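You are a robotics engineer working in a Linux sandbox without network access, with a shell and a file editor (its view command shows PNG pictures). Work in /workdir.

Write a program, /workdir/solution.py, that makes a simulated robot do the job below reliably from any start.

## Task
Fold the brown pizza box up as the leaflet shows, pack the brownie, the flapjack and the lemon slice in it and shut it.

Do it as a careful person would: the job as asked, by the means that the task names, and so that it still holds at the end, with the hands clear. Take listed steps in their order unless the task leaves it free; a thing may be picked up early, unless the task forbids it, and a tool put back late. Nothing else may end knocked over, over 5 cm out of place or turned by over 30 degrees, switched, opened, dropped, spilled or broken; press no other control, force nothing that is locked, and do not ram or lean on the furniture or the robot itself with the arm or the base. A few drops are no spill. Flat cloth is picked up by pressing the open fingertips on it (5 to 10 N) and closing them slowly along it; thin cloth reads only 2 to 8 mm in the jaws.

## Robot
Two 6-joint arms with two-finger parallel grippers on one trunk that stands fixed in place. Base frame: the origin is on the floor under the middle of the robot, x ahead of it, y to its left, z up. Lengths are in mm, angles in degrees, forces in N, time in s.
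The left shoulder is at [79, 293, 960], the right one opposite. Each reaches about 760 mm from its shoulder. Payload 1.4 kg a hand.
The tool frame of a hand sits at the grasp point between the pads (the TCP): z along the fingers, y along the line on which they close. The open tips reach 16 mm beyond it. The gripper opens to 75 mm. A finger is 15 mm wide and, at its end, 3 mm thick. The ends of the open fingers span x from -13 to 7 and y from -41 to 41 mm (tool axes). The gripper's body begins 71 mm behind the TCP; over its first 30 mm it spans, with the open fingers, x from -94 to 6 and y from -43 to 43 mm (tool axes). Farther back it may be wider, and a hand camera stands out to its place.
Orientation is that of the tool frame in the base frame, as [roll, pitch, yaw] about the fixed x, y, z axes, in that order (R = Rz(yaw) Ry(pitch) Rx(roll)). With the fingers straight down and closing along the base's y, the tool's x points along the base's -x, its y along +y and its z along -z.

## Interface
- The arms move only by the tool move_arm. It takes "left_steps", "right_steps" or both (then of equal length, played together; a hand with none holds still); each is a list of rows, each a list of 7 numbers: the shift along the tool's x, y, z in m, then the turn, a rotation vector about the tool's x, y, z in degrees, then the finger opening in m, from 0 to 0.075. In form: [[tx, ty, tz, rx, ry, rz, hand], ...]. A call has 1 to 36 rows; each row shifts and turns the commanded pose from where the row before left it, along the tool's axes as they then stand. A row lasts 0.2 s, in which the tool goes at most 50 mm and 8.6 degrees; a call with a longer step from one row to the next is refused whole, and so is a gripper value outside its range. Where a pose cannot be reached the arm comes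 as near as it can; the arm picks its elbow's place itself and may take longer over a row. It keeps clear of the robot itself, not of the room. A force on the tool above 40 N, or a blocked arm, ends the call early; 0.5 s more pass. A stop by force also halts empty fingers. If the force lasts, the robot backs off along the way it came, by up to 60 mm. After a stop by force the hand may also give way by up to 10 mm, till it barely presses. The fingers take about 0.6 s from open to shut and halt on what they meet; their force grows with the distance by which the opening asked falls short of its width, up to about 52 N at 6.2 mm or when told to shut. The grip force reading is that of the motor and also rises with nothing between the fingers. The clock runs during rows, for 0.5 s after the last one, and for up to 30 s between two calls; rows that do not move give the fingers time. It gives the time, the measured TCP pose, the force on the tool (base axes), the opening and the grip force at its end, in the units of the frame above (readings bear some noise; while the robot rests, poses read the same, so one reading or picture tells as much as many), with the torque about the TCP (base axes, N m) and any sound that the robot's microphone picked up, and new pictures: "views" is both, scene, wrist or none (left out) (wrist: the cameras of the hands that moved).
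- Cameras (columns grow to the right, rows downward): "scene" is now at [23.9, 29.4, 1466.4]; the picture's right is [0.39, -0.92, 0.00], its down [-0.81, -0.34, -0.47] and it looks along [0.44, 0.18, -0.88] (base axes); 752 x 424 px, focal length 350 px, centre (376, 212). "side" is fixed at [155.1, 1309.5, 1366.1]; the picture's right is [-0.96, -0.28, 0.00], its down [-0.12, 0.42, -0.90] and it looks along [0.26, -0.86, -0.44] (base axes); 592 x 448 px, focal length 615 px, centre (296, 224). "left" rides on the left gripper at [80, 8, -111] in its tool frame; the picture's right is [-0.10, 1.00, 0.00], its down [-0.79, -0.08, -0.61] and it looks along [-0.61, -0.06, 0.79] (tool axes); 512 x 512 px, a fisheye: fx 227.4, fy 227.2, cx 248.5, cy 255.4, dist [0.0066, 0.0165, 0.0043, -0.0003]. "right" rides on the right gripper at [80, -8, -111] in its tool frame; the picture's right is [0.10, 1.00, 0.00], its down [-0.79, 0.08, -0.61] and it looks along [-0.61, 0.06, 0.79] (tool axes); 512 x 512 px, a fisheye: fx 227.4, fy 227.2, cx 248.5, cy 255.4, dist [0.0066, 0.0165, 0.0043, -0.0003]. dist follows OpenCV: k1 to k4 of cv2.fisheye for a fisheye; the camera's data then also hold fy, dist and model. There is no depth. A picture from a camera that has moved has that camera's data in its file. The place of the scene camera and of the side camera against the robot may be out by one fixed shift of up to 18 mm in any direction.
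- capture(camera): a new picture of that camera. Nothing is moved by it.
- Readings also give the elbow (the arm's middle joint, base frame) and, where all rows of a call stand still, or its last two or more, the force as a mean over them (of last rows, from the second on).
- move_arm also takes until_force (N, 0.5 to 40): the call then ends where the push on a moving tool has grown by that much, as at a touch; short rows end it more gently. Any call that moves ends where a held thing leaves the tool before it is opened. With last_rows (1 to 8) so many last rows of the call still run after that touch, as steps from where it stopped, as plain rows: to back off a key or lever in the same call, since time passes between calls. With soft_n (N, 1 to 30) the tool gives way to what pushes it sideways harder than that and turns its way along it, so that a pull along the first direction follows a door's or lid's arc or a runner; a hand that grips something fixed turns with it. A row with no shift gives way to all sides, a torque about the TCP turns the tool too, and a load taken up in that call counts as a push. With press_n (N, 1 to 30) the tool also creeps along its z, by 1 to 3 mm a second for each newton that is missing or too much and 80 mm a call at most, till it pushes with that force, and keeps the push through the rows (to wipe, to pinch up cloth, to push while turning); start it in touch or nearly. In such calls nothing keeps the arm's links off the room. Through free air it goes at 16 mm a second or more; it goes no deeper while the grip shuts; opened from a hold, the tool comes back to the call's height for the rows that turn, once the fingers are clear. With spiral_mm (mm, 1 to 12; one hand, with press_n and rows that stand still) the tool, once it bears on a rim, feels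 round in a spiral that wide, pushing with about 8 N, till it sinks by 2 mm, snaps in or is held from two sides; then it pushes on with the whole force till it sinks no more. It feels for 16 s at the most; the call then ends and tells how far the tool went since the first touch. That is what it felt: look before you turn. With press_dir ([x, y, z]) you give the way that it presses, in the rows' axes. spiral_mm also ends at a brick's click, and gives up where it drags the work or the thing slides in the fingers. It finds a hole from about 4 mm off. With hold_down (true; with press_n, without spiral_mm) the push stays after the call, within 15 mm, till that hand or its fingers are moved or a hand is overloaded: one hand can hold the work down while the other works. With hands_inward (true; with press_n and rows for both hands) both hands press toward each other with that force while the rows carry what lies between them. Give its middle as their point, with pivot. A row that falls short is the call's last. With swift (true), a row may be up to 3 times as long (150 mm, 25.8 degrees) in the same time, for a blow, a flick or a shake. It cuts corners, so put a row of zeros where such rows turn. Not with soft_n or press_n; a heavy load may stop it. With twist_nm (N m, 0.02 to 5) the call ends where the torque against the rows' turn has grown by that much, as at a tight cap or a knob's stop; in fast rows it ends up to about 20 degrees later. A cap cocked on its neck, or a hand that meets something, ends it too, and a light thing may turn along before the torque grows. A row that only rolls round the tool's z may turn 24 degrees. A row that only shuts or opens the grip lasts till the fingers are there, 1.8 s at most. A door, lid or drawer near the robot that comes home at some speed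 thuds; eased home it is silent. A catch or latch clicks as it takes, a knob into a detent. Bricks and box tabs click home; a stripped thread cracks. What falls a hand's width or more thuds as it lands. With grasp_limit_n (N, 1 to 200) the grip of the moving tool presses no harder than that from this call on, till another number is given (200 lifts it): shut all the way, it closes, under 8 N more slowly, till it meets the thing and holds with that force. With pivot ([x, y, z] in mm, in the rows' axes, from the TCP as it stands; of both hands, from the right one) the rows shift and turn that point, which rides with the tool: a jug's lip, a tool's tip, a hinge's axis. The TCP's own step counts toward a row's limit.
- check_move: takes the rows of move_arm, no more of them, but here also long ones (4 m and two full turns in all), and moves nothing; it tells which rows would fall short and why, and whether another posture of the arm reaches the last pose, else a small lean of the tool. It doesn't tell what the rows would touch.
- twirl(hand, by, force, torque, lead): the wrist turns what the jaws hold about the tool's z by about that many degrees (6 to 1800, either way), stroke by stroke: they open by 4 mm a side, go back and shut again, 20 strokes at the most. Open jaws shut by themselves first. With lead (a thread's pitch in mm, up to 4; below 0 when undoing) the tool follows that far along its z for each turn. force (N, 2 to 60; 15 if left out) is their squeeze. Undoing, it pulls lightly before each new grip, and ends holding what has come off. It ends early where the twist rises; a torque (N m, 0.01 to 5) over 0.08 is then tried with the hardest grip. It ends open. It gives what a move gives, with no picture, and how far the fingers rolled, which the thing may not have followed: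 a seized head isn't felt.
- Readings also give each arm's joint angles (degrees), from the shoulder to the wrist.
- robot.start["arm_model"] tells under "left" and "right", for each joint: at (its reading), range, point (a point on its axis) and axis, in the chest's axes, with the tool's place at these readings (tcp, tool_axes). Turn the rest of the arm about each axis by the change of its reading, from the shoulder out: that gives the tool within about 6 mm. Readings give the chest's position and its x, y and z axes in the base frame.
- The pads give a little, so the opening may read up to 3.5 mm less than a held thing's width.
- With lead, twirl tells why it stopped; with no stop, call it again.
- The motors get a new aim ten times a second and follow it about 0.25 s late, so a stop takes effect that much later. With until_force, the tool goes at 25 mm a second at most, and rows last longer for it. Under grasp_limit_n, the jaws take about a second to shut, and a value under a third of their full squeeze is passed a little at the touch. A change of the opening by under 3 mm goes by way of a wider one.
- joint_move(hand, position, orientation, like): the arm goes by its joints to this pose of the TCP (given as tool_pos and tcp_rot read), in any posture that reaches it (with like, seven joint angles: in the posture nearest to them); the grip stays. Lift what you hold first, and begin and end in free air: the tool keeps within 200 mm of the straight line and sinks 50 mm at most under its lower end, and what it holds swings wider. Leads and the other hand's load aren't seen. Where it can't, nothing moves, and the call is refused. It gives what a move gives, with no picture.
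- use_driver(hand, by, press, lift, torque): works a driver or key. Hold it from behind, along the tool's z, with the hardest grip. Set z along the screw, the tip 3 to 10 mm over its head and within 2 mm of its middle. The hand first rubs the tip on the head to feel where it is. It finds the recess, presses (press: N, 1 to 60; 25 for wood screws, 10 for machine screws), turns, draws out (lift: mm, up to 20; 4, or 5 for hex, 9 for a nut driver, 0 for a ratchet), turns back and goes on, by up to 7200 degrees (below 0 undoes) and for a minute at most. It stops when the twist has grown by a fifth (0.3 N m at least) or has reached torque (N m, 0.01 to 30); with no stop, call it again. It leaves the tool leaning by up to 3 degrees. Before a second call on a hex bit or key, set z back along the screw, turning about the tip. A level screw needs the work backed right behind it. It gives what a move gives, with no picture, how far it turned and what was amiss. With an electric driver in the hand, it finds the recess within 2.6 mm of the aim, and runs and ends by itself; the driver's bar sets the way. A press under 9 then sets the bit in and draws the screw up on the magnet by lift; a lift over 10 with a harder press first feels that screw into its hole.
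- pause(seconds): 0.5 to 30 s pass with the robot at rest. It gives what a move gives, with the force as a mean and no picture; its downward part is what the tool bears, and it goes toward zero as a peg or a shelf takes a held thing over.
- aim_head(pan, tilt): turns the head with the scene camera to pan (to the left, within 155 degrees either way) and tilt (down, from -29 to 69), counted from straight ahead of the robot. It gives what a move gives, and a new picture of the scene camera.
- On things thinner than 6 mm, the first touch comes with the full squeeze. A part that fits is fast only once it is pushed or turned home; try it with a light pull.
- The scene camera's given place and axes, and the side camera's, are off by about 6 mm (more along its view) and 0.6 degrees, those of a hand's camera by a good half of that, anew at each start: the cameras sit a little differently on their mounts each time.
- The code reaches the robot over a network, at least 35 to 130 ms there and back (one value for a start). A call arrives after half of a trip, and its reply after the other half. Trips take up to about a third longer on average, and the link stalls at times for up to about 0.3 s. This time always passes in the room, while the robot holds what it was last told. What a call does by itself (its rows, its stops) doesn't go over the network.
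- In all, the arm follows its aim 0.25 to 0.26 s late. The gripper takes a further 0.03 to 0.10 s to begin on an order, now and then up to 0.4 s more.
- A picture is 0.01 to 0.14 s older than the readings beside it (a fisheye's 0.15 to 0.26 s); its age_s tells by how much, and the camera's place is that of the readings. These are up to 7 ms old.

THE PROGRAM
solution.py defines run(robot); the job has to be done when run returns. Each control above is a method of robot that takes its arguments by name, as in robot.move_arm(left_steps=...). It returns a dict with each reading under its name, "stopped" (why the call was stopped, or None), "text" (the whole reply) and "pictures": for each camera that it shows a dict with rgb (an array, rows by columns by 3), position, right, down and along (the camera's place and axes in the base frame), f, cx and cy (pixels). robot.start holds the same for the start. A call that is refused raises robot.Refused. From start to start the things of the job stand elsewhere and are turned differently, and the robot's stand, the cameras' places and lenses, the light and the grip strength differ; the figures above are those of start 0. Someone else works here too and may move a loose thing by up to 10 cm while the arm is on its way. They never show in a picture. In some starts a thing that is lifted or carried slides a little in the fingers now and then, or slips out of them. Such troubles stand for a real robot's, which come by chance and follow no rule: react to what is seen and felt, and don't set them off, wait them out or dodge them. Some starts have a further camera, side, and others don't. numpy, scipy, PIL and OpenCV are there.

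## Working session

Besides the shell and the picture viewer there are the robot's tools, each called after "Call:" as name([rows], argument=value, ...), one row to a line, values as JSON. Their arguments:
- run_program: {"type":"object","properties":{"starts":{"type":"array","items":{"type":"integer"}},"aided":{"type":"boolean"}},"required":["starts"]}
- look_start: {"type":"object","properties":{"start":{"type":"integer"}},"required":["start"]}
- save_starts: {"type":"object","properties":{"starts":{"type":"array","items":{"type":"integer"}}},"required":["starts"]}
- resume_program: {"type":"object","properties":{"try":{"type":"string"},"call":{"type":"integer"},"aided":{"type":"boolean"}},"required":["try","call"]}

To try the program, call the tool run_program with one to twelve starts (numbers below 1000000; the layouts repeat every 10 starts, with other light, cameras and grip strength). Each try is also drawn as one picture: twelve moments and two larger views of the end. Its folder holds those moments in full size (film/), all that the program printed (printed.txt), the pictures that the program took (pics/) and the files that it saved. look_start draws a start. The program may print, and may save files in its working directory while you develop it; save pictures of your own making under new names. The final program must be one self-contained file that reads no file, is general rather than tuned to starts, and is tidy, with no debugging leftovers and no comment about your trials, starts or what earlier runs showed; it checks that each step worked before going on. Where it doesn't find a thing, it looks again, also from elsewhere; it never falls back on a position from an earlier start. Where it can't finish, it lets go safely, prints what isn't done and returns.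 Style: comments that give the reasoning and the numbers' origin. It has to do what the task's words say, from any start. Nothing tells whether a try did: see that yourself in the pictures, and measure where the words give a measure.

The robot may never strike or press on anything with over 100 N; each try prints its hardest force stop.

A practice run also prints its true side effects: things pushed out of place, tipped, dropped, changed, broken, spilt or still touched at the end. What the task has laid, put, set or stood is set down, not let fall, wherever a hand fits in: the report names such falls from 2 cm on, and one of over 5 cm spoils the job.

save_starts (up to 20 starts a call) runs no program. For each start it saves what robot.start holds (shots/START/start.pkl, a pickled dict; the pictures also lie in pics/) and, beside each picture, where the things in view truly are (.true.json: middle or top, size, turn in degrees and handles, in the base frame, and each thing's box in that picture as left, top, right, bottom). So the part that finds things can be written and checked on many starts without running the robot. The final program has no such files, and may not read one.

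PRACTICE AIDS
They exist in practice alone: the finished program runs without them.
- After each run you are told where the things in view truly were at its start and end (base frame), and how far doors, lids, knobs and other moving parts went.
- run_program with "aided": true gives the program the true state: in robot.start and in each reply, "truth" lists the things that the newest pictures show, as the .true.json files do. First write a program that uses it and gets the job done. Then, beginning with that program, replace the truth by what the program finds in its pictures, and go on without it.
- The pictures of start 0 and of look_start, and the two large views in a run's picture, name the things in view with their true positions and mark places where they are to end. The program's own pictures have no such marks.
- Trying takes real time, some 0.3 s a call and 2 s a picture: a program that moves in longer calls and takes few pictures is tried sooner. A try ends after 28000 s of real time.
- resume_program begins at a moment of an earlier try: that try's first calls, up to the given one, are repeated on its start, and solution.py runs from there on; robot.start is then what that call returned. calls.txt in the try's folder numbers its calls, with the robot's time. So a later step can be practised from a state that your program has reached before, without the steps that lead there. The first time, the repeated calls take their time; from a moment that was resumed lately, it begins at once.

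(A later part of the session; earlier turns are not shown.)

Call:
run_program(starts=[100,101,102,103,104,105,106,107,108,109,110,111])

```text
start 100: the program ran to its end; ended at 1066 s after 476 calls; force stops 0; side effects: none; picture: runs/082_start100/film.png
truly, at the start (base frame, mm): brown pizza box middle [458.0, 228.0, 741.0], turned -4.0 degrees; brownie middle [405.0, -169.0, 750.0], turned -7.0 degrees; brown pizza box inside top [458.0, 230.0, 743.0], turned -4.0 degrees; flapjack middle [408.0, -67.0, 750.0], turned -80.0 degrees; lemon slice middle [685.0, -143.0, 750.0], turned 64.0 degrees; brown pizza box left front ear middle [332.0, 114.0, 741.0], turned to -0.0 degrees (shut 90.0, open 0.0); brown pizza box left side middle [340.0, 236.0, 741.0], turned to 0.0 degrees (shut 90.0, open 0.0); brown pizza box front wall middle [450.0, 105.0, 741.0], turned to -0.0 degrees (shut 90.0, open 0.0); brown pizza box wall top middle [448.0, 75.0, 741.0], turned to -0.0 degrees (shut 90.0, open 0.0); brown pizza box inner wall middle [446.0, 46.0, 741.0], turned to -0.0 degrees (shut 90.0, open 0.0); brown pizza box left back ear middle [349.0, 358.0, 741.0], turned to 0.0 degrees (shut 90.0, open 0.0); brown pizza box right front ear middle [567.0, 98.0, 741.0], turned to -0.0 degrees (shut 90.0, open 0.0); brown pizza box back wall middle [466.0, 351.0, 741.0], turned to -0.0 degrees (shut 90.0, open 0.0); brown pizza box right side middle [576.0, 220.0, 741.0], turned to 0.0 degrees (shut 90.0, open 0.0); brown pizza box right back ear middle [584.0, 342.0, 741.0], turned to 0.0 degrees (shut 90.0, open 0.0); brown pizza box left lid wing middle [367.0, 480.0, 741.0], turned to 0.0 degrees (shut 90.0, open 0.0)
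truly, at the end (base frame, mm): brown pizza box middle [415.0, 87.0, 741.0], turned 7.0 degrees; brownie middle [401.0, 147.0, 753.0], turned 4.0 degrees; brown pizza box inside top [415.0, 89.0, 743.0], turned 7.0 degrees; flapjack middle [407.0, 107.0, 753.0], turned -177.0 degrees; lemon slice middle [404.0, 46.0, 753.0], turned 7.0 degrees; brown pizza box left back ear middle [342.0, 172.0, 768.0], turned to 89.6 degrees (shut 90.0, open 0.0); brown pizza box back wall middle [404.0, 183.0, 768.0], turned to 89.8 degrees (shut 90.0, open 0.0); brown pizza box right back ear middle [466.0, 187.0, 768.0], turned to 89.6 degrees (shut 90.0, open 0.0); brown pizza box lid middle [415.0, 92.0, 791.0], turned to 92.2 degrees (shut 90.0, open 0.0); brown pizza box left lid wing middle [329.0, 79.0, 770.0], turned to 89.8 degrees (shut 90.0, open 0.0); brown pizza box left side middle [324.0, 76.0, 768.0], turned to 89.5 degrees (shut 90.0, open 0.0); brown pizza box right lid wing middle [502.0, 100.0, 770.0], turned to 89.6 degrees (shut 90.0, open 0.0); brown pizza box right side middle [506.0, 98.0, 768.0], turned to 89.5 degrees (shut 90.0, open 0.0); brown pizza box wall top middle [426.0, -6.0, 795.0], turned to 79.3 degrees (shut 90.0, open 0.0); brown pizza box left front ear middle [364.0, -13.0, 768.0], turned to 89.6 degrees (shut 90.0, open 0.0); brown pizza box lid flap middle [426.0, 2.0, 766.0], turned to 88.0 degrees (shut 90.0, open 0.0)
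truly, parts that move: brown pizza box left front ear turns from 90 (shut) to 0 (open) degrees: -0 at the start, -20.5 to 155.6 on the way, 89.6 at the end; brown pizza box left side turns from 90 (shut) to 0 (open) degrees: 0 at the start, 0 to 143.6 on the way, 89.5 at the end; brown pizza box front wall turns from 90 (shut) to 0 (open) degrees: -0 at the start, -0.1 to 90.4 on the way, 89.6 at the end; brown pizza box wall top turns from 90 (shut) to 0 (open) degrees: -0 at the start, -0.4 to 96.8 on the way, 79.3 at the end; brown pizza box inner wall turns from 90 (shut) to 0 (open) degrees: -0 at the start, -1.3 to 108.8 on the way, 99.8 at the end; brown pizza box left back ear turns from 90 (shut) to 0 (open) degrees: 0 at the start, -20.5 to 147.8 on the way, 89.6 at the end; brown pizza box right front ear turns from 90 (shut) to 0 (open) degrees: -0 at the start, -14.9 to 144.7 on the way, 89.6 at the end; brown pizza box back wall turns from 90 (shut) to 0 (open) degrees: -0 at the start, -0.5 to 90.5 on the way, 89.8 at the end
The box is folded, packed and shut.

start 101: the program ran to its end; ended at 1010 s after 453 calls; force stops 0; side effects: none; picture: runs/082_start101/film.png
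truly, at the start (base frame, mm): brown pizza box middle [496.0, 136.0, 741.0], turned 2.0 degrees; brownie middle [418.0, -224.0, 750.0], turned 92.0 degrees; brown pizza box inside top [496.0, 137.0, 743.0], turned 2.0 degrees; flapjack middle [545.0, -190.0, 750.0], turned 36.0 degrees; lemon slice middle [711.0, -198.0, 750.0], turned 18.0 degrees; brown pizza box left front ear middle [381.0, 10.0, 741.0], turned to -0.0 degrees (shut 90.0, open 0.0); brown pizza box left side middle [378.0, 132.0, 741.0], turned to 0.0 degrees (shut 90.0, open 0.0); brown pizza box left back ear middle [374.0, 255.0, 741.0], turned to 0.0 degrees (shut 90.0, open 0.0); brown pizza box front wall middle [499.0, 13.0, 741.0], turned to -0.0 degrees (shut 90.0, open 0.0); brown pizza box wall top middle [500.0, -17.0, 741.0], turned to -0.0 degrees (shut 90.0, open 0.0); brown pizza box inner wall middle [501.0, -47.0, 741.0], turned to -0.0 degrees (shut 90.0, open 0.0); brown pizza box back wall middle [492.0, 259.0, 741.0], turned to -0.0 degrees (shut 90.0, open 0.0); brown pizza box left lid wing middle [381.0, 377.0, 741.0], turned to 0.0 degrees (shut 90.0, open 0.0); brown pizza box right front ear middle [617.0, 17.0, 741.0], turned to -0.0 degrees (shut 90.0, open 0.0); brown pizza box right side middle [614.0, 139.0, 741.0], turned to 0.0 degrees (shut 90.0, open 0.0); brown pizza box lid middle [489.0, 377.0, 741.0], turned to 0.0 degrees (shut 90.0, open 0.0)
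truly, at the end (base frame, mm): brown pizza box middle [440.0, 87.0, 741.0], turned 5.0 degrees; brownie middle [430.0, 148.0, 753.0], turned 2.0 degrees; brown pizza box inside top [440.0, 89.0, 743.0], turned 5.0 degrees; flapjack middle [437.0, 107.0, 753.0], turned 0.0 degrees; lemon slice middle [428.0, 48.0, 753.0], turned 6.0 degrees; brown pizza box left back ear middle [370.0, 173.0, 768.0], turned to 93.5 degrees (shut 90.0, open 0.0); brown pizza box back wall middle [431.0, 184.0, 768.0], turned to 89.7 degrees (shut 90.0, open 0.0); brown pizza box right back ear middle [494.0, 186.0, 768.0], turned to 89.6 degrees (shut 90.0, open 0.0); brown pizza box lid middle [440.0, 93.0, 791.0], turned to 92.4 degrees (shut 90.0, open 0.0); brown pizza box left lid wing middle [353.0, 82.0, 770.0], turned to 88.9 degrees (shut 90.0, open 0.0); brown pizza box left side middle [349.0, 79.0, 768.0], turned to 89.6 degrees (shut 90.0, open 0.0); brown pizza box right lid wing middle [527.0, 98.0, 770.0], turned to 89.3 degrees (shut 90.0, open 0.0); brown pizza box right side middle [532.0, 96.0, 768.0], turned to 89.5 degrees (shut 90.0, open 0.0); brown pizza box wall top middle [449.0, -6.0, 795.0], turned to 80.4 degrees (shut 90.0, open 0.0); brown pizza box left front ear middle [387.0, -11.0, 768.0], turned to 89.6 degrees (shut 90.0, open 0.0); brown pizza box lid flap middle [448.0, 2.0, 766.0], turned to 87.8 degrees (shut 90.0, open 0.0)
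truly, parts that move: brown pizza box left front ear turns from 90 (shut) to 0 (open) degrees: -0 at the start, -19.4 to 153.7 on the way, 89.6 at the end; brown pizza box left side turns from 90 (shut) to 0 (open) degrees: 0 at the start, 0 to 143.2 on the way, 89.6 at the end; brown pizza box left back ear turns from 90 (shut) to 0 (open) degrees: 0 at the start, -19.4 to 161.6 on the way, 93.5 at the end; brown pizza box front wall turns from 90 (shut) to 0 (open) degrees: -0 at the start, -0.8 to 90.6 on the way, 89.5 at the end; brown pizza box wall top turns from 90 (shut) to 0 (open) degrees: -0 at the start, -0.3 to 97.4 on the way, 80.4 at the end; brown pizza box inner wall turns from 90 (shut) to 0 (open) degrees: -0 at the start, -0 to 111.3 on the way, 98.7 at the end; brown pizza box back wall turns from 90 (shut) to 0 (open) degrees: -0 at the start, -2.5 to 90.5 on the way, 89.7 at the end; brown pizza box left lid wing turns from 90 (shut) to 0 (open) degrees: 0 at the start, -1.3 to 151.6 on the way, 88.9 at the end
The box is folded, packed and shut.

start 102: the program ran to its end; ended at 1004 s after 446 calls; force stops 0; side effects: none; picture: runs/082_start102/film.png
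truly, at the start (base frame, mm): brown pizza box middle [497.0, 46.0, 741.0], turned 17.0 degrees; brownie middle [374.0, -317.0, 750.0], turned 42.0 degrees; brown pizza box inside top [497.0, 48.0, 743.0], turned 17.0 degrees; flapjack middle [518.0, -269.0, 750.0], turned 28.0 degrees; lemon slice middle [666.0, -298.0, 750.0], turned 90.0 degrees; brown pizza box left back ear middle [349.0, 129.0, 741.0], turned to 0.0 degrees (shut 90.0, open 0.0); brown pizza box left side middle [384.0, 12.0, 741.0], turned to 0.0 degrees (shut 90.0, open 0.0); brown pizza box left front ear middle [420.0, -105.0, 741.0], turned to -0.0 degrees (shut 90.0, open 0.0); brown pizza box left lid wing middle [324.0, 249.0, 741.0], turned to 0.0 degrees (shut 90.0, open 0.0); brown pizza box back wall middle [462.0, 164.0, 741.0], turned to -0.0 degrees (shut 90.0, open 0.0); brown pizza box inner wall middle [550.0, -129.0, 741.0], turned to -0.0 degrees (shut 90.0, open 0.0); brown pizza box wall top middle [541.0, -101.0, 741.0], turned to -0.0 degrees (shut 90.0, open 0.0); brown pizza box lid middle [428.0, 277.0, 741.0], turned to 0.0 degrees (shut 90.0, open 0.0); brown pizza box front wall middle [533.0, -72.0, 741.0], turned to -0.0 degrees (shut 90.0, open 0.0); brown pizza box right back ear middle [575.0, 197.0, 741.0], turned to 0.0 degrees (shut 90.0, open 0.0); brown pizza box right side middle [611.0, 80.0, 741.0], turned to 0.0 degrees (shut 90.0, open 0.0)
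truly, at the end (base frame, mm): brown pizza box middle [427.0, 81.0, 741.0], turned 6.0 degrees; brownie middle [421.0, 100.0, 753.0], turned 3.0 degrees; brown pizza box inside top [427.0, 83.0, 743.0], turned 6.0 degrees; flapjack middle [416.0, 142.0, 753.0], turned 1.0 degrees; lemon slice middle [418.0, 40.0, 753.0], turned -174.0 degrees; brown pizza box left back ear middle [356.0, 168.0, 768.0], turned to 89.6 degrees (shut 90.0, open 0.0); brown pizza box back wall middle [417.0, 178.0, 768.0], turned to 89.4 degrees (shut 90.0, open 0.0); brown pizza box right back ear middle [480.0, 180.0, 768.0], turned to 89.6 degrees (shut 90.0, open 0.0); brown pizza box lid middle [426.0, 87.0, 791.0], turned to 92.6 degrees (shut 90.0, open 0.0); brown pizza box left lid wing middle [340.0, 76.0, 770.0], turned to 89.4 degrees (shut 90.0, open 0.0); brown pizza box left side middle [335.0, 72.0, 768.0], turned to 89.5 degrees (shut 90.0, open 0.0); brown pizza box right lid wing middle [513.0, 92.0, 770.0], turned to 89.6 degrees (shut 90.0, open 0.0); brown pizza box right side middle [518.0, 90.0, 768.0], turned to 89.5 degrees (shut 90.0, open 0.0); brown pizza box wall top middle [436.0, -12.0, 795.0], turned to 79.9 degrees (shut 90.0, open 0.0); brown pizza box left front ear middle [374.0, -18.0, 768.0], turned to 89.6 degrees (shut 90.0, open 0.0); brown pizza box lid flap middle [435.0, -4.0, 766.0], turned to 87.5 degrees (shut 90.0, open 0.0)
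truly, parts that move: brown pizza box left back ear turns from 90 (shut) to 0 (open) degrees: 0 at the start, -19.6 to 152.7 on the way, 89.6 at the end; brown pizza box left side turns from 90 (shut) to 0 (open) degrees: 0 at the start, 0 to 143.3 on the way, 89.5 at the end; brown pizza box left front ear turns from 90 (shut) to 0 (open) degrees: -0 at the start, -19.6 to 141.4 on the way, 89.6 at the end; brown pizza box left lid wing turns from 90 (shut) to 0 (open) degrees: 0 at the start, -0.5 to 150.8 on the way, 89.4 at the end; brown pizza box back wall turns from 90 (shut) to 0 (open) degrees: -0 at the start, -0.8 to 90.5 on the way, 89.4 at the end; brown pizza box inner wall turns from 90 (shut) to 0 (open) degrees: -0 at the start, -0 to 110.9 on the way, 99.2 at the end; brown pizza box wall top turns from 90 (shut) to 0 (open) degrees: -0 at the start, -0.2 to 97.4 on the way, 79.9 at the end; brown pizza box lid turns from 90 (shut) to 0 (open) degrees: 0 at the start, -1.2 to 92.6 on the way, 92.6 at the end
The box is folded, packed and shut.

start 103: the program ran to its end; ended at 996 s after 456 calls; force stops 0; side effects: none; picture: runs/082_start103/film.png
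truly, at the start (base frame, mm): brown pizza box middle [457.0, 71.0, 741.0], turned 22.0 degrees; brownie middle [300.0, -272.0, 750.0], turned 165.0 degrees; brown pizza box inside top [456.0, 73.0, 743.0], turned 22.0 degrees; flapjack middle [467.0, -188.0, 750.0], turned -166.0 degrees; lemon slice middle [460.0, -303.0, 750.0], turned -168.0 degrees; brown pizza box left back ear middle [301.0, 140.0, 741.0], turned to 0.0 degrees (shut 90.0, open 0.0); brown pizza box left side middle [348.0, 26.0, 741.0], turned to 0.0 degrees (shut 90.0, open 0.0); brown pizza box left lid wing middle [264.0, 257.0, 741.0], turned to 0.0 degrees (shut 90.0, open 0.0); brown pizza box back wall middle [410.0, 185.0, 741.0], turned to -0.0 degrees (shut 90.0, open 0.0); brown pizza box left front ear middle [394.0, -87.0, 741.0], turned to -0.0 degrees (shut 90.0, open 0.0); brown pizza box lid middle [365.0, 294.0, 741.0], turned to 0.0 degrees (shut 90.0, open 0.0); brown pizza box front wall middle [504.0, -43.0, 741.0], turned to -0.0 degrees (shut 90.0, open 0.0); brown pizza box inner wall middle [526.0, -98.0, 741.0], turned to -0.0 degrees (shut 90.0, open 0.0); brown pizza box wall top middle [515.0, -70.0, 741.0], turned to -0.0 degrees (shut 90.0, open 0.0); brown pizza box right back ear middle [520.0, 230.0, 741.0], turned to 0.0 degrees (shut 90.0, open 0.0); brown pizza box right side middle [566.0, 116.0, 741.0], turned to 0.0 degrees (shut 90.0, open 0.0)
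truly, at the end (base frame, mm): brown pizza box middle [428.0, 81.0, 741.0], turned 4.0 degrees; brownie middle [419.0, 42.0, 753.0], turned -176.0 degrees; brown pizza box inside top [428.0, 83.0, 743.0], turned 4.0 degrees; flapjack middle [415.0, 144.0, 753.0], turned 180.0 degrees; lemon slice middle [412.0, 103.0, 753.0], turned -180.0 degrees; brown pizza box left back ear middle [360.0, 170.0, 768.0], turned to 89.5 degrees (shut 90.0, open 0.0); brown pizza box back wall middle [422.0, 178.0, 768.0], turned to 88.7 degrees (shut 90.0, open 0.0); brown pizza box right back ear middle [484.0, 179.0, 768.0], turned to 89.5 degrees (shut 90.0, open 0.0); brown pizza box lid middle [428.0, 88.0, 791.0], turned to 93.4 degrees (shut 90.0, open 0.0); brown pizza box left lid wing middle [341.0, 79.0, 770.0], turned to 89.5 degrees (shut 90.0, open 0.0); brown pizza box left side middle [337.0, 75.0, 768.0], turned to 89.5 degrees (shut 90.0, open 0.0); brown pizza box right lid wing middle [515.0, 91.0, 770.0], turned to 89.4 degrees (shut 90.0, open 0.0); brown pizza box right side middle [520.0, 88.0, 768.0], turned to 89.5 degrees (shut 90.0, open 0.0); brown pizza box wall top middle [434.0, -12.0, 795.0], turned to 79.1 degrees (shut 90.0, open 0.0); brown pizza box left front ear middle [372.0, -16.0, 768.0], turned to 89.6 degrees (shut 90.0, open 0.0); brown pizza box lid flap middle [434.0, -4.0, 766.0], turned to 86.6 degrees (shut 90.0, open 0.0)
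truly, parts that move: brown pizza box left back ear turns from 90 (shut) to 0 (open) degrees: 0 at the start, -21.8 to 157.5 on the way, 89.5 at the end; brown pizza box left side turns from 90 (shut) to 0 (open) degrees: 0 at the start, 0 to 144.1 on the way, 89.5 at the end; brown pizza box left lid wing turns from 90 (shut) to 0 (open) degrees: 0 at the start, -0.7 to 151.6 on the way, 89.5 at the end; brown pizza box back wall turns from 90 (shut) to 0 (open) degrees: -0 at the start, -1.1 to 90.5 on the way, 88.7 at the end; brown pizza box left front ear turns from 90 (shut) to 0 (open) degrees: -0 at the start, -21.8 to 152.7 on the way, 89.6 at the end; brown pizza box lid turns from 90 (shut) to 0 (open) degrees: 0 at the start, -1.6 to 93.4 on the way, 93.4 at the end; brown pizza box front wall turns from 90 (shut) to 0 (open) degrees: -0 at the start, -0.9 to 90.6 on the way, 89.6 at the end; brown pizza box inner wall turns from 90 (shut) to 0 (open) degrees: -0 at the start, -0 to 109.4 on the way, 100 at the end
The box is folded, packed and shut.

start 104: the program ran to its end; ended at 1060 s after 482 calls; force stops 0; side effects: none; picture: runs/082_start104/film.png
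truly, at the start (base frame, mm): brown pizza box middle [389.0, 133.0, 741.0], turned -11.0 degrees; brownie middle [327.0, -165.0, 750.0], turned 137.0 degrees; brown pizza box inside top [389.0, 135.0, 743.0], turned -11.0 degrees; flapjack middle [475.0, -177.0, 750.0], turned 128.0 degrees; lemon slice middle [594.0, -144.0, 750.0], turned 126.0 degrees; brown pizza box left side middle [273.0, 156.0, 741.0], turned to 0.0 degrees (shut 90.0, open 0.0); brown pizza box left front ear middle [249.0, 35.0, 741.0], turned to -0.0 degrees (shut 90.0, open 0.0); brown pizza box front wall middle [365.0, 12.0, 741.0], turned to -0.0 degrees (shut 90.0, open 0.0); brown pizza box wall top middle [359.0, -17.0, 741.0], turned to -0.0 degrees (shut 90.0, open 0.0); brown pizza box inner wall middle [353.0, -46.0, 741.0], turned to -0.0 degrees (shut 90.0, open 0.0); brown pizza box left back ear middle [296.0, 276.0, 741.0], turned to 0.0 degrees (shut 90.0, open 0.0); brown pizza box back wall middle [412.0, 254.0, 741.0], turned to -0.0 degrees (shut 90.0, open 0.0); brown pizza box right side middle [505.0, 110.0, 741.0], turned to 0.0 degrees (shut 90.0, open 0.0); brown pizza box right front ear middle [481.0, -10.0, 741.0], turned to -0.0 degrees (shut 90.0, open 0.0); brown pizza box right back ear middle [528.0, 230.0, 741.0], turned to 0.0 degrees (shut 90.0, open 0.0); brown pizza box lid middle [435.0, 370.0, 741.0], turned to 0.0 degrees (shut 90.0, open 0.0)
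truly, at the end (base frame, mm): brown pizza box middle [420.0, 81.0, 741.0], turned 4.0 degrees; brownie middle [408.0, 142.0, 753.0], turned -179.0 degrees; brown pizza box inside top [420.0, 82.0, 743.0], turned 4.0 degrees; flapjack middle [415.0, 101.0, 753.0], turned -179.0 degrees; lemon slice middle [407.0, 42.0, 753.0], turned -177.0 degrees; brown pizza box left back ear middle [352.0, 170.0, 768.0], turned to 89.6 degrees (shut 90.0, open 0.0); brown pizza box back wall middle [414.0, 177.0, 768.0], turned to 89.3 degrees (shut 90.0, open 0.0); brown pizza box right back ear middle [476.0, 178.0, 768.0], turned to 89.6 degrees (shut 90.0, open 0.0); brown pizza box lid middle [420.0, 86.0, 791.0], turned to 92.8 degrees (shut 90.0, open 0.0); brown pizza box left lid wing middle [333.0, 78.0, 770.0], turned to 89.4 degrees (shut 90.0, open 0.0); brown pizza box left side middle [329.0, 74.0, 768.0], turned to 89.5 degrees (shut 90.0, open 0.0); brown pizza box right lid wing middle [507.0, 89.0, 770.0], turned to 89.0 degrees (shut 90.0, open 0.0); brown pizza box right side middle [512.0, 87.0, 768.0], turned to 89.5 degrees (shut 90.0, open 0.0); brown pizza box wall top middle [427.0, -13.0, 795.0], turned to 79.8 degrees (shut 90.0, open 0.0); brown pizza box left front ear middle [364.0, -17.0, 768.0], turned to 89.6 degrees (shut 90.0, open 0.0); brown pizza box lid flap middle [426.0, -5.0, 766.0], turned to 87.3 degrees (shut 90.0, open 0.0)
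truly, parts that move: brown pizza box left side turns from 90 (shut) to 0 (open) degrees: 0 at the start, 0 to 145.7 on the way, 89.5 at the end; brown pizza box left front ear turns from 90 (shut) to 0 (open) degrees: -0 at the start, -26.1 to 146 on the way, 89.6 at the end; brown pizza box front wall turns from 90 (shut) to 0 (open) degrees: -0 at the start, -0.1 to 90.5 on the way, 89.6 at the end; brown pizza box wall top turns from 90 (shut) to 0 (open) degrees: -0 at the start, -0.3 to 97.4 on the way, 79.8 at the end; brown pizza box inner wall turns from 90 (shut) to 0 (open) degrees: -0 at the start, -0 to 109.7 on the way, 99.3 at the end; brown pizza box left back ear turns from 90 (shut) to 0 (open) degrees: 0 at the start, -26.1 to 150.5 on the way, 89.6 at the end; brown pizza box back wall turns from 90 (shut) to 0 (open) degrees: -0 at the start, -2.5 to 90.5 on the way, 89.3 at the end; brown pizza box right side turns from 90 (shut) to 0 (open) degrees: 0 at the start, 0 to 142 on the way, 89.5 at the end
The box is folded, packed and shut.

start 105: the program ran to its end; ended at 1171 s after 540 calls; force stops 1, the hardest at 40 N; side effects: none; picture: runs/082_start105/film.png
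truly, at the start (base frame, mm): brown pizza box middle [479.0, 292.0, 741.0], turned 21.0 degrees; brownie middle [408.0, -150.0, 750.0], turned -4.0 degrees; brown pizza box inside top [479.0, 294.0, 743.0], turned 21.0 degrees; flapjack middle [396.0, -24.0, 750.0], turned -55.0 degrees; lemon slice middle [528.0, -44.0, 750.0], turned 160.0 degrees; brown pizza box left side middle [369.0, 250.0, 741.0], turned to 0.0 degrees (shut 90.0, open 0.0); brown pizza box left back ear middle [325.0, 364.0, 741.0], turned to 0.0 degrees (shut 90.0, open 0.0); brown pizza box left front ear middle [413.0, 135.0, 741.0], turned to -0.0 degrees (shut 90.0, open 0.0); brown pizza box back wall middle [435.0, 407.0, 741.0], turned to -0.0 degrees (shut 90.0, open 0.0); brown pizza box front wall middle [523.0, 177.0, 741.0], turned to -0.0 degrees (shut 90.0, open 0.0); brown pizza box wall top middle [534.0, 149.0, 741.0], turned to -0.0 degrees (shut 90.0, open 0.0); brown pizza box left lid wing middle [291.0, 482.0, 741.0], turned to 0.0 degrees (shut 90.0, open 0.0); brown pizza box inner wall middle [544.0, 121.0, 741.0], turned to -0.0 degrees (shut 90.0, open 0.0); brown pizza box lid middle [393.0, 517.0, 741.0], turned to 0.0 degrees (shut 90.0, open 0.0); brown pizza box right side middle [590.0, 334.0, 741.0], turned to 0.0 degrees (shut 90.0, open 0.0); brown pizza box right back ear middle [546.0, 449.0, 741.0], turned to 0.0 degrees (shut 90.0, open 0.0)
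truly, at the end (base frame, mm): brown pizza box middle [427.0, 86.0, 741.0], turned 6.0 degrees; brownie middle [424.0, 45.0, 753.0], turned 5.0 degrees; brown pizza box inside top [426.0, 88.0, 743.0], turned 6.0 degrees; flapjack middle [420.0, 105.0, 753.0], turned 179.0 degrees; lemon slice middle [411.0, 148.0, 753.0], turned -178.0 degrees; brown pizza box left back ear middle [355.0, 173.0, 768.0], turned to 89.6 degrees (shut 90.0, open 0.0); brown pizza box back wall middle [417.0, 182.0, 768.0], turned to 89.8 degrees (shut 90.0, open 0.0); brown pizza box right back ear middle [479.0, 186.0, 768.0], turned to 89.6 degrees (shut 90.0, open 0.0); brown pizza box lid middle [426.0, 91.0, 791.0], turned to 92.2 degrees (shut 90.0, open 0.0); brown pizza box left lid wing middle [339.0, 80.0, 770.0], turned to 89.0 degrees (shut 90.0, open 0.0); brown pizza box left side middle [335.0, 77.0, 768.0], turned to 89.5 degrees (shut 90.0, open 0.0); brown pizza box right lid wing middle [513.0, 97.0, 770.0], turned to 89.9 degrees (shut 90.0, open 0.0); brown pizza box right side middle [518.0, 96.0, 768.0], turned to 89.5 degrees (shut 90.0, open 0.0); brown pizza box wall top middle [436.0, -7.0, 795.0], turned to 81.2 degrees (shut 90.0, open 0.0); brown pizza box left front ear middle [374.0, -13.0, 768.0], turned to 89.6 degrees (shut 90.0, open 0.0); brown pizza box lid flap middle [435.0, 1.0, 766.0], turned to 88.0 degrees (shut 90.0, open 0.0)
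truly, parts that move: brown pizza box left side turns from 90 (shut) to 0 (open) degrees: 0 at the start, 0 to 142.6 on the way, 89.5 at the end; brown pizza box left back ear turns from 90 (shut) to 0 (open) degrees: 0 at the start, -17.7 to 152.5 on the way, 89.6 at the end; brown pizza box left front ear turns from 90 (shut) to 0 (open) degrees: -0 at the start, -17.8 to 151.4 on the way, 89.6 at the end; brown pizza box back wall turns from 90 (shut) to 0 (open) degrees: -0 at the start, -2.4 to 90.5 on the way, 89.8 at the end; brown pizza box front wall turns from 90 (shut) to 0 (open) degrees: -0 at the start, -0.2 to 90.7 on the way, 89.5 at the end; brown pizza box wall top turns from 90 (shut) to 0 (open) degrees: -0 at the start, -0.3 to 98 on the way, 81.2 at the end; brown pizza box left lid wing turns from 90 (shut) to 0 (open) degrees: 0 at the start, -0.8 to 151.8 on the way, 89 at the end; brown pizza box inner wall turns from 90 (shut) to 0 (open) degrees: -0 at the start, -0 to 110.9 on the way, 97.9 at the end
moving the lemon slice aside: a move was cut short: stopped in row 8 (right hand): the held thing left the tool; the commanded pose is now the measured one
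locking the front wall: a move was cut short: stopped in row 5 (right hand): the force on the tool passed its limit at 40 N (the readings are from after the stop); the commanded pose is now the measured one
The box is folded, packed and shut.

start 106: the program ran to its end; ended at 1054 s after 461 calls; force stops 0; side effects: none; picture: runs/082_start106/film.png
truly, at the start (base frame, mm): brown pizza box middle [492.0, 44.0, 741.0], turned 18.0 degrees; brownie middle [371.0, -211.0, 750.0], turned 83.0 degrees; brown pizza box inside top [492.0, 46.0, 743.0], turned 18.0 degrees; flapjack middle [484.0, -273.0, 750.0], turned -77.0 degrees; lemon slice middle [611.0, -240.0, 750.0], turned 16.0 degrees; brown pizza box left side middle [380.0, 7.0, 741.0], turned to 0.0 degrees (shut 90.0, open 0.0); brown pizza box left back ear middle [342.0, 124.0, 741.0], turned to 0.0 degrees (shut 90.0, open 0.0); brown pizza box left front ear middle [418.0, -109.0, 741.0], turned to -0.0 degrees (shut 90.0, open 0.0); brown pizza box left lid wing middle [314.0, 243.0, 741.0], turned to 0.0 degrees (shut 90.0, open 0.0); brown pizza box back wall middle [454.0, 161.0, 741.0], turned to -0.0 degrees (shut 90.0, open 0.0); brown pizza box inner wall middle [549.0, -130.0, 741.0], turned to -0.0 degrees (shut 90.0, open 0.0); brown pizza box wall top middle [540.0, -102.0, 741.0], turned to -0.0 degrees (shut 90.0, open 0.0); brown pizza box front wall middle [531.0, -73.0, 741.0], turned to -0.0 degrees (shut 90.0, open 0.0); brown pizza box lid middle [417.0, 273.0, 741.0], turned to 0.0 degrees (shut 90.0, open 0.0); brown pizza box right back ear middle [567.0, 197.0, 741.0], turned to 0.0 degrees (shut 90.0, open 0.0); brown pizza box right side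 middle [605.0, 81.0, 741.0], turned to 0.0 degrees (shut 90.0, open 0.0)
truly, at the end (base frame, mm): brown pizza box middle [431.0, 89.0, 741.0], turned 7.0 degrees; brownie middle [419.0, 150.0, 753.0], turned 1.0 degrees; brown pizza box inside top [431.0, 90.0, 743.0], turned 7.0 degrees; flapjack middle [423.0, 107.0, 753.0], turned 4.0 degrees; lemon slice middle [423.0, 50.0, 753.0], turned 7.0 degrees; brown pizza box left back ear middle [358.0, 174.0, 768.0], turned to 89.6 degrees (shut 90.0, open 0.0); brown pizza box back wall middle [420.0, 185.0, 768.0], turned to 89.8 degrees (shut 90.0, open 0.0); brown pizza box right back ear middle [482.0, 189.0, 768.0], turned to 89.6 degrees (shut 90.0, open 0.0); brown pizza box lid middle [430.0, 94.0, 791.0], turned to 92.3 degrees (shut 90.0, open 0.0); brown pizza box left lid wing middle [344.0, 81.0, 770.0], turned to 89.6 degrees (shut 90.0, open 0.0); brown pizza box left side middle [340.0, 78.0, 768.0], turned to 89.5 degrees (shut 90.0, open 0.0); brown pizza box right lid wing middle [517.0, 101.0, 770.0], turned to 89.1 degrees (shut 90.0, open 0.0); brown pizza box right side middle [522.0, 99.0, 768.0], turned to 89.5 degrees (shut 90.0, open 0.0); brown pizza box wall top middle [442.0, -4.0, 795.0], turned to 80.2 degrees (shut 90.0, open 0.0); brown pizza box left front ear middle [380.0, -11.0, 768.0], turned to 89.6 degrees (shut 90.0, open 0.0); brown pizza box lid flap middle [441.0, 3.0, 766.0], turned to 87.9 degrees (shut 90.0, open 0.0)
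truly, parts that move: brown pizza box left side turns from 90 (shut) to 0 (open) degrees: 0 at the start, 0 to 140.3 on the way, 89.5 at the end; brown pizza box left back ear turns from 90 (shut) to 0 (open) degrees: 0 at the start, -11.7 to 155.3 on the way, 89.6 at the end; brown pizza box left front ear turns from 90 (shut) to 0 (open) degrees: -0 at the start, -11.7 to 151.4 on the way, 89.6 at the end; brown pizza box left lid wing turns from 90 (shut) to 0 (open) degrees: 0 at the start, -0.1 to 151.3 on the way, 89.6 at the end; brown pizza box back wall turns from 90 (shut) to 0 (open) degrees: -0 at the start, -1.5 to 90.5 on the way, 89.8 at the end; brown pizza box inner wall turns from 90 (shut) to 0 (open) degrees: -0 at the start, -0 to 110.2 on the way, 98.9 at the end; brown pizza box wall top turns from 90 (shut) to 0 (open) degrees: -0 at the start, -0.4 to 98.4 on the way, 80.2 at the end; brown pizza box front wall turns from 90 (shut) to 0 (open) degrees: -0 at the start, -0 to 90.7 on the way, 89.6 at the end
The box is folded, packed and shut.

start 107: the program ran to its end; ended at 1155 s after 524 calls; force stops 0; side effects: none; picture: runs/082_start107/film.png
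truly, at the start (base frame, mm): brown pizza box middle [444.0, 280.0, 741.0], turned 12.0 degrees; brownie middle [331.0, -145.0, 750.0], turned -84.0 degrees; brown pizza box inside top [444.0, 282.0, 743.0], turned 12.0 degrees; flapjack middle [580.0, -145.0, 750.0], turned -82.0 degrees; lemon slice middle [432.0, -47.0, 750.0], turned 159.0 degrees; brown pizza box left front ear middle [355.0, 136.0, 741.0], turned to -0.0 degrees (shut 90.0, open 0.0); brown pizza box left side middle [329.0, 255.0, 741.0], turned to 0.0 degrees (shut 90.0, open 0.0); brown pizza box front wall middle [470.0, 160.0, 741.0], turned to -0.0 degrees (shut 90.0, open 0.0); brown pizza box left back ear middle [303.0, 375.0, 741.0], turned to 0.0 degrees (shut 90.0, open 0.0); brown pizza box wall top middle [476.0, 130.0, 741.0], turned to -0.0 degrees (shut 90.0, open 0.0); brown pizza box inner wall middle [483.0, 102.0, 741.0], turned to -0.0 degrees (shut 90.0, open 0.0); brown pizza box back wall middle [419.0, 401.0, 741.0], turned to -0.0 degrees (shut 90.0, open 0.0); brown pizza box right front ear middle [585.0, 185.0, 741.0], turned to -0.0 degrees (shut 90.0, open 0.0); brown pizza box right side middle [560.0, 305.0, 741.0], turned to 0.0 degrees (shut 90.0, open 0.0); brown pizza box left lid wing middle [288.0, 497.0, 741.0], turned to 0.0 degrees (shut 90.0, open 0.0); brown pizza box right back ear middle [534.0, 425.0, 741.0], turned to 0.0 degrees (shut 90.0, open 0.0)
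truly, at the end (base frame, mm): brown pizza box middle [416.0, 82.0, 741.0], turned 5.0 degrees; brownie middle [403.0, 101.0, 753.0], turned -178.0 degrees; brown pizza box inside top [416.0, 84.0, 743.0], turned 5.0 degrees; flapjack middle [409.0, 42.0, 753.0], turned -176.0 degrees; lemon slice middle [397.0, 144.0, 753.0], turned -178.0 degrees; brown pizza box left back ear middle [346.0, 170.0, 768.0], turned to 89.6 degrees (shut 90.0, open 0.0); brown pizza box back wall middle [408.0, 179.0, 768.0], turned to 89.3 degrees (shut 90.0, open 0.0); brown pizza box right back ear middle [470.0, 180.0, 768.0], turned to 89.6 degrees (shut 90.0, open 0.0); brown pizza box lid middle [415.0, 88.0, 791.0], turned to 92.8 degrees (shut 90.0, open 0.0); brown pizza box left lid wing middle [328.0, 78.0, 770.0], turned to 88.9 degrees (shut 90.0, open 0.0); brown pizza box left side middle [324.0, 74.0, 768.0], turned to 89.5 degrees (shut 90.0, open 0.0); brown pizza box right lid wing middle [502.0, 92.0, 770.0], turned to 90.0 degrees (shut 90.0, open 0.0); brown pizza box right side middle [507.0, 90.0, 768.0], turned to 89.5 degrees (shut 90.0, open 0.0); brown pizza box wall top middle [424.0, -11.0, 795.0], turned to 82.9 degrees (shut 90.0, open 0.0); brown pizza box left front ear middle [361.0, -16.0, 768.0], turned to 89.6 degrees (shut 90.0, open 0.0); brown pizza box lid flap middle [423.0, -3.0, 766.0], turned to 87.3 degrees (shut 90.0, open 0.0)
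truly, parts that move: brown pizza box left front ear turns from 90 (shut) to 0 (open) degrees: -0 at the start, -20.8 to 150.7 on the way, 89.6 at the end; brown pizza box left side turns from 90 (shut) to 0 (open) degrees: 0 at the start, 0 to 143.8 on the way, 89.5 at the end; brown pizza box front wall turns from 90 (shut) to 0 (open) degrees: -0 at the start, -0.1 to 90.6 on the way, 89.5 at the end; brown pizza box left back ear turns from 90 (shut) to 0 (open) degrees: 0 at the start, -20.8 to 154.8 on the way, 89.6 at the end; brown pizza box wall top turns from 90 (shut) to 0 (open) degrees: -0 at the start, -0.3 to 98.4 on the way, 82.9 at the end; brown pizza box inner wall turns from 90 (shut) to 0 (open) degrees: -0 at the start, -1.6 to 108.4 on the way, 96.3 at the end; brown pizza box back wall turns from 90 (shut) to 0 (open) degrees: -0 at the start, -1 to 90.5 on the way, 89.3 at the end; brown pizza box right front ear turns from 90 (shut) to 0 (open) degrees: -0 at the start, -17.2 to 146.4 on the way, 89.6 at the end
locking the front wall: the finger slipped off the inner wall
The box is folded, packed and shut.

start 108: the program ran to its end; ended at 1124 s after 526 calls; force stops 0; side effects: none; picture: runs/082_start108/film.png
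truly, at the start (base frame, mm): brown pizza box middle [457.0, 251.0, 741.0], turned -16.0 degrees; brownie middle [398.0, -256.0, 750.0], turned -160.0 degrees; brown pizza box inside top [458.0, 253.0, 743.0], turned -16.0 degrees; flapjack middle [479.0, -40.0, 750.0], turned 124.0 degrees; lemon slice middle [634.0, -75.0, 750.0], turned -105.0 degrees; brown pizza box left front ear middle [309.0, 167.0, 741.0], turned to -0.0 degrees (shut 90.0, open 0.0); brown pizza box front wall middle [422.0, 133.0, 741.0], turned to -0.0 degrees (shut 90.0, open 0.0); brown pizza box wall top middle [414.0, 104.0, 741.0], turned to -0.0 degrees (shut 90.0, open 0.0); brown pizza box left side middle [344.0, 285.0, 741.0], turned to 0.0 degrees (shut 90.0, open 0.0); brown pizza box inner wall middle [405.0, 76.0, 741.0], turned to -0.0 degrees (shut 90.0, open 0.0); brown pizza box right front ear middle [535.0, 100.0, 741.0], turned to -0.0 degrees (shut 90.0, open 0.0); brown pizza box left back ear middle [379.0, 402.0, 741.0], turned to 0.0 degrees (shut 90.0, open 0.0); brown pizza box right side middle [570.0, 218.0, 741.0], turned to 0.0 degrees (shut 90.0, open 0.0); brown pizza box back wall middle [492.0, 369.0, 741.0], turned to -0.0 degrees (shut 90.0, open 0.0); brown pizza box right back ear middle [605.0, 335.0, 741.0], turned to 0.0 degrees (shut 90.0, open 0.0); brown pizza box left lid wing middle [423.0, 517.0, 741.0], turned to 0.0 degrees (shut 90.0, open 0.0)
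truly, at the end (base frame, mm): brown pizza box middle [412.0, 83.0, 741.0], turned 5.0 degrees; brownie middle [401.0, 146.0, 753.0], turned 177.0 degrees; brown pizza box inside top [412.0, 85.0, 743.0], turned 5.0 degrees; flapjack middle [403.0, 104.0, 753.0], turned 179.0 degrees; lemon slice middle [400.0, 43.0, 753.0], turned -173.0 degrees; brown pizza box left back ear middle [341.0, 170.0, 768.0], turned to 89.5 degrees (shut 90.0, open 0.0); brown pizza box back wall middle [403.0, 180.0, 768.0], turned to 88.8 degrees (shut 90.0, open 0.0); brown pizza box right back ear middle [465.0, 182.0, 768.0], turned to 89.5 degrees (shut 90.0, open 0.0); brown pizza box lid middle [411.0, 89.0, 791.0], turned to 93.3 degrees (shut 90.0, open 0.0); brown pizza box left lid wing middle [324.0, 78.0, 770.0], turned to 88.9 degrees (shut 90.0, open 0.0); brown pizza box left side middle [320.0, 75.0, 768.0], turned to 89.5 degrees (shut 90.0, open 0.0); brown pizza box right lid wing middle [498.0, 94.0, 770.0], turned to 89.3 degrees (shut 90.0, open 0.0); brown pizza box right side middle [503.0, 91.0, 768.0], turned to 89.5 degrees (shut 90.0, open 0.0); brown pizza box wall top middle [420.0, -10.0, 795.0], turned to 80.0 degrees (shut 90.0, open 0.0); brown pizza box left front ear middle [358.0, -16.0, 768.0], turned to 89.6 degrees (shut 90.0, open 0.0); brown pizza box lid flap middle [420.0, -2.0, 766.0], turned to 86.7 degrees (shut 90.0, open 0.0)
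truly, parts that move: brown pizza box left front ear turns from 90 (shut) to 0 (open) degrees: -0 at the start, -24.7 to 140.4 on the way, 89.6 at the end; brown pizza box front wall turns from 90 (shut) to 0 (open) degrees: -0 at the start, -0.1 to 90.4 on the way, 89.6 at the end; brown pizza box wall top turns from 90 (shut) to 0 (open) degrees: -0 at the start, -0.2 to 97.3 on the way, 80 at the end; brown pizza box left side turns from 90 (shut) to 0 (open) degrees: 0 at the start, 0 to 145.1 on the way, 89.5 at the end; brown pizza box inner wall turns from 90 (shut) to 0 (open) degrees: -0 at the start, -0 to 109.1 on the way, 99.1 at the end; brown pizza box right front ear turns from 90 (shut) to 0 (open) degrees: -0 at the start, -19.2 to 149.6 on the way, 89.6 at the end; brown pizza box left back ear turns from 90 (shut) to 0 (open) degrees: 0 at the start, -24.7 to 153.8 on the way, 89.5 at the end; brown pizza box right side turns from 90 (shut) to 0 (open) degrees: 0 at the start, 0 to 143.1 on the way, 89.5 at the end
moving the flapjack aside: a move was cut short: stopped in row 8 (right hand): the held thing left the tool; the commanded pose is now the measured one
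moving the flapjack aside: a move was cut short: stopped in row 8 (right hand): the held thing left the tool; the commanded pose is now the measured one
The box is folded, packed and shut.

start 109: the program ran to its end; ended at 1167 s after 524 calls; force stops 0; side effects: none; picture: runs/082_start109/film.png
truly, at the start (base frame, mm): brown pizza box middle [522.0, 115.0, 741.0], turned 9.0 degrees; brownie middle [409.0, -139.0, 750.0], turned -82.0 degrees; brown pizza box inside top [521.0, 116.0, 743.0], turned 9.0 degrees; flapjack middle [564.0, -153.0, 750.0], turned -129.0 degrees; lemon slice middle [704.0, -135.0, 750.0], turned -87.0 degrees; brown pizza box left side middle [405.0, 96.0, 741.0], turned to 0.0 degrees (shut 90.0, open 0.0); brown pizza box left back ear middle [386.0, 217.0, 741.0], turned to 0.0 degrees (shut 90.0, open 0.0); brown pizza box left front ear middle [425.0, -25.0, 741.0], turned to -0.0 degrees (shut 90.0, open 0.0); brown pizza box back wall middle [502.0, 236.0, 741.0], turned to -0.0 degrees (shut 90.0, open 0.0); brown pizza box left lid wing middle [376.0, 339.0, 741.0], turned to 0.0 degrees (shut 90.0, open 0.0); brown pizza box front wall middle [542.0, -7.0, 741.0], turned to -0.0 degrees (shut 90.0, open 0.0); brown pizza box wall top middle [546.0, -36.0, 741.0], turned to -0.0 degrees (shut 90.0, open 0.0); brown pizza box lid middle [483.0, 353.0, 741.0], turned to 0.0 degrees (shut 90.0, open 0.0); brown pizza box inner wall middle [551.0, -65.0, 741.0], turned to -0.0 degrees (shut 90.0, open 0.0); brown pizza box right side middle [638.0, 134.0, 741.0], turned to 0.0 degrees (shut 90.0, open 0.0); brown pizza box right back ear middle [619.0, 255.0, 741.0], turned to 0.0 degrees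 (shut 90.0, open 0.0)
truly, at the end (base frame, mm): brown pizza box middle [432.0, 88.0, 741.0], turned 5.0 degrees; brownie middle [417.0, 149.0, 753.0], turned -179.0 degrees; brown pizza box inside top [432.0, 90.0, 743.0], turned 5.0 degrees; flapjack middle [421.0, 109.0, 753.0], turned -178.0 degrees; lemon slice middle [420.0, 49.0, 753.0], turned -174.0 degrees; brown pizza box left back ear middle [362.0, 176.0, 768.0], turned to 89.6 degrees (shut 90.0, open 0.0); brown pizza box back wall middle [423.0, 185.0, 768.0], turned to 89.1 degrees (shut 90.0, open 0.0); brown pizza box right back ear middle [486.0, 186.0, 768.0], turned to 89.6 degrees (shut 90.0, open 0.0); brown pizza box lid middle [431.0, 94.0, 791.0], turned to 93.0 degrees (shut 90.0, open 0.0); brown pizza box left lid wing middle [345.0, 83.0, 770.0], turned to 89.7 degrees (shut 90.0, open 0.0); brown pizza box left side middle [340.0, 80.0, 768.0], turned to 89.5 degrees (shut 90.0, open 0.0); brown pizza box right lid wing middle [519.0, 99.0, 770.0], turned to 88.7 degrees (shut 90.0, open 0.0); brown pizza box right side middle [523.0, 96.0, 768.0], turned to 89.5 degrees (shut 90.0, open 0.0); brown pizza box wall top middle [440.0, -5.0, 795.0], turned to 78.3 degrees (shut 90.0, open 0.0); brown pizza box left front ear middle [378.0, -11.0, 768.0], turned to 89.6 degrees (shut 90.0, open 0.0); brown pizza box lid flap middle [439.0, 3.0, 766.0], turned to 87.1 degrees (shut 90.0, open 0.0)
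truly, parts that move: brown pizza box left side turns from 90 (shut) to 0 (open) degrees: 0 at the start, 0 to 139.1 on the way, 89.5 at the end; brown pizza box left back ear turns from 90 (shut) to 0 (open) degrees: 0 at the start, -9.3 to 152.9 on the way, 89.6 at the end; brown pizza box left front ear turns from 90 (shut) to 0 (open) degrees: -0 at the start, -11.3 to 148 on the way, 89.6 at the end; brown pizza box back wall turns from 90 (shut) to 0 (open) degrees: -0 at the start, -2.5 to 90.5 on the way, 89.1 at the end; brown pizza box left lid wing turns from 90 (shut) to 0 (open) degrees: 0 at the start, -0.2 to 152.2 on the way, 89.7 at the end; brown pizza box front wall turns from 90 (shut) to 0 (open) degrees: -0 at the start, -0.6 to 90.7 on the way, 89.6 at the end; brown pizza box wall top turns from 90 (shut) to 0 (open) degrees: -0 at the start, -0.2 to 97.9 on the way, 78.3 at the end; brown pizza box lid turns from 90 (shut) to 0 (open) degrees: 0 at the start, -1.3 to 93 on the way, 93 at the end
The box is folded, packed and shut.

start 110: the program ran to its end; ended at 1049 s after 474 calls; force stops 0; side effects: none; picture: runs/082_start110/film.png
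truly, at the start (base frame, mm): brown pizza box middle [458.0, 228.0, 741.0], turned -4.0 degrees; brownie middle [405.0, -169.0, 750.0], turned -7.0 degrees; brown pizza box inside top [458.0, 230.0, 743.0], turned -4.0 degrees; flapjack middle [408.0, -67.0, 750.0], turned -80.0 degrees; lemon slice middle [685.0, -142.0, 750.0], turned 64.0 degrees; brown pizza box left front ear middle [332.0, 114.0, 741.0], turned to -0.0 degrees (shut 90.0, open 0.0); brown pizza box left side middle [340.0, 236.0, 741.0], turned to 0.0 degrees (shut 90.0, open 0.0); brown pizza box front wall middle [450.0, 105.0, 741.0], turned to -0.0 degrees (shut 90.0, open 0.0); brown pizza box wall top middle [448.0, 75.0, 741.0], turned to -0.0 degrees (shut 90.0, open 0.0); brown pizza box inner wall middle [446.0, 46.0, 741.0], turned to -0.0 degrees (shut 90.0, open 0.0); brown pizza box left back ear middle [348.0, 358.0, 741.0], turned to 0.0 degrees (shut 90.0, open 0.0); brown pizza box back wall middle [466.0, 351.0, 741.0], turned to -0.0 degrees (shut 90.0, open 0.0); brown pizza box right front ear middle [567.0, 98.0, 741.0], turned to -0.0 degrees (shut 90.0, open 0.0); brown pizza box right side middle [576.0, 220.0, 741.0], turned to 0.0 degrees (shut 90.0, open 0.0); brown pizza box left lid wing middle [367.0, 480.0, 741.0], turned to 0.0 degrees (shut 90.0, open 0.0); brown pizza box right back ear middle [584.0, 342.0, 741.0], turned to 0.0 degrees (shut 90.0, open 0.0)
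truly, at the end (base frame, mm): brown pizza box middle [417.0, 83.0, 741.0], turned 6.0 degrees; brownie middle [399.0, 141.0, 753.0], turned 5.0 degrees; brown pizza box inside top [417.0, 85.0, 743.0], turned 6.0 degrees; flapjack middle [402.0, 101.0, 753.0], turned -175.0 degrees; lemon slice middle [401.0, 40.0, 753.0], turned 7.0 degrees; brown pizza box left back ear middle [345.0, 169.0, 768.0], turned to 89.6 degrees (shut 90.0, open 0.0); brown pizza box back wall middle [407.0, 179.0, 768.0], turned to 89.1 degrees (shut 90.0, open 0.0); brown pizza box right back ear middle [469.0, 183.0, 768.0], turned to 89.6 degrees (shut 90.0, open 0.0); brown pizza box lid middle [416.0, 89.0, 791.0], turned to 92.9 degrees (shut 90.0, open 0.0); brown pizza box left lid wing middle [330.0, 77.0, 770.0], turned to 89.1 degrees (shut 90.0, open 0.0); brown pizza box left side middle [326.0, 73.0, 768.0], turned to 89.5 degrees (shut 90.0, open 0.0); brown pizza box right lid wing middle [503.0, 95.0, 770.0], turned to 89.7 degrees (shut 90.0, open 0.0); brown pizza box right side middle [508.0, 93.0, 768.0], turned to 89.5 degrees (shut 90.0, open 0.0); brown pizza box wall top middle [427.0, -10.0, 795.0], turned to 80.7 degrees (shut 90.0, open 0.0); brown pizza box left front ear middle [365.0, -17.0, 768.0], turned to 89.6 degrees (shut 90.0, open 0.0); brown pizza box lid flap middle [426.0, -2.0, 766.0], turned to 87.1 degrees (shut 90.0, open 0.0)
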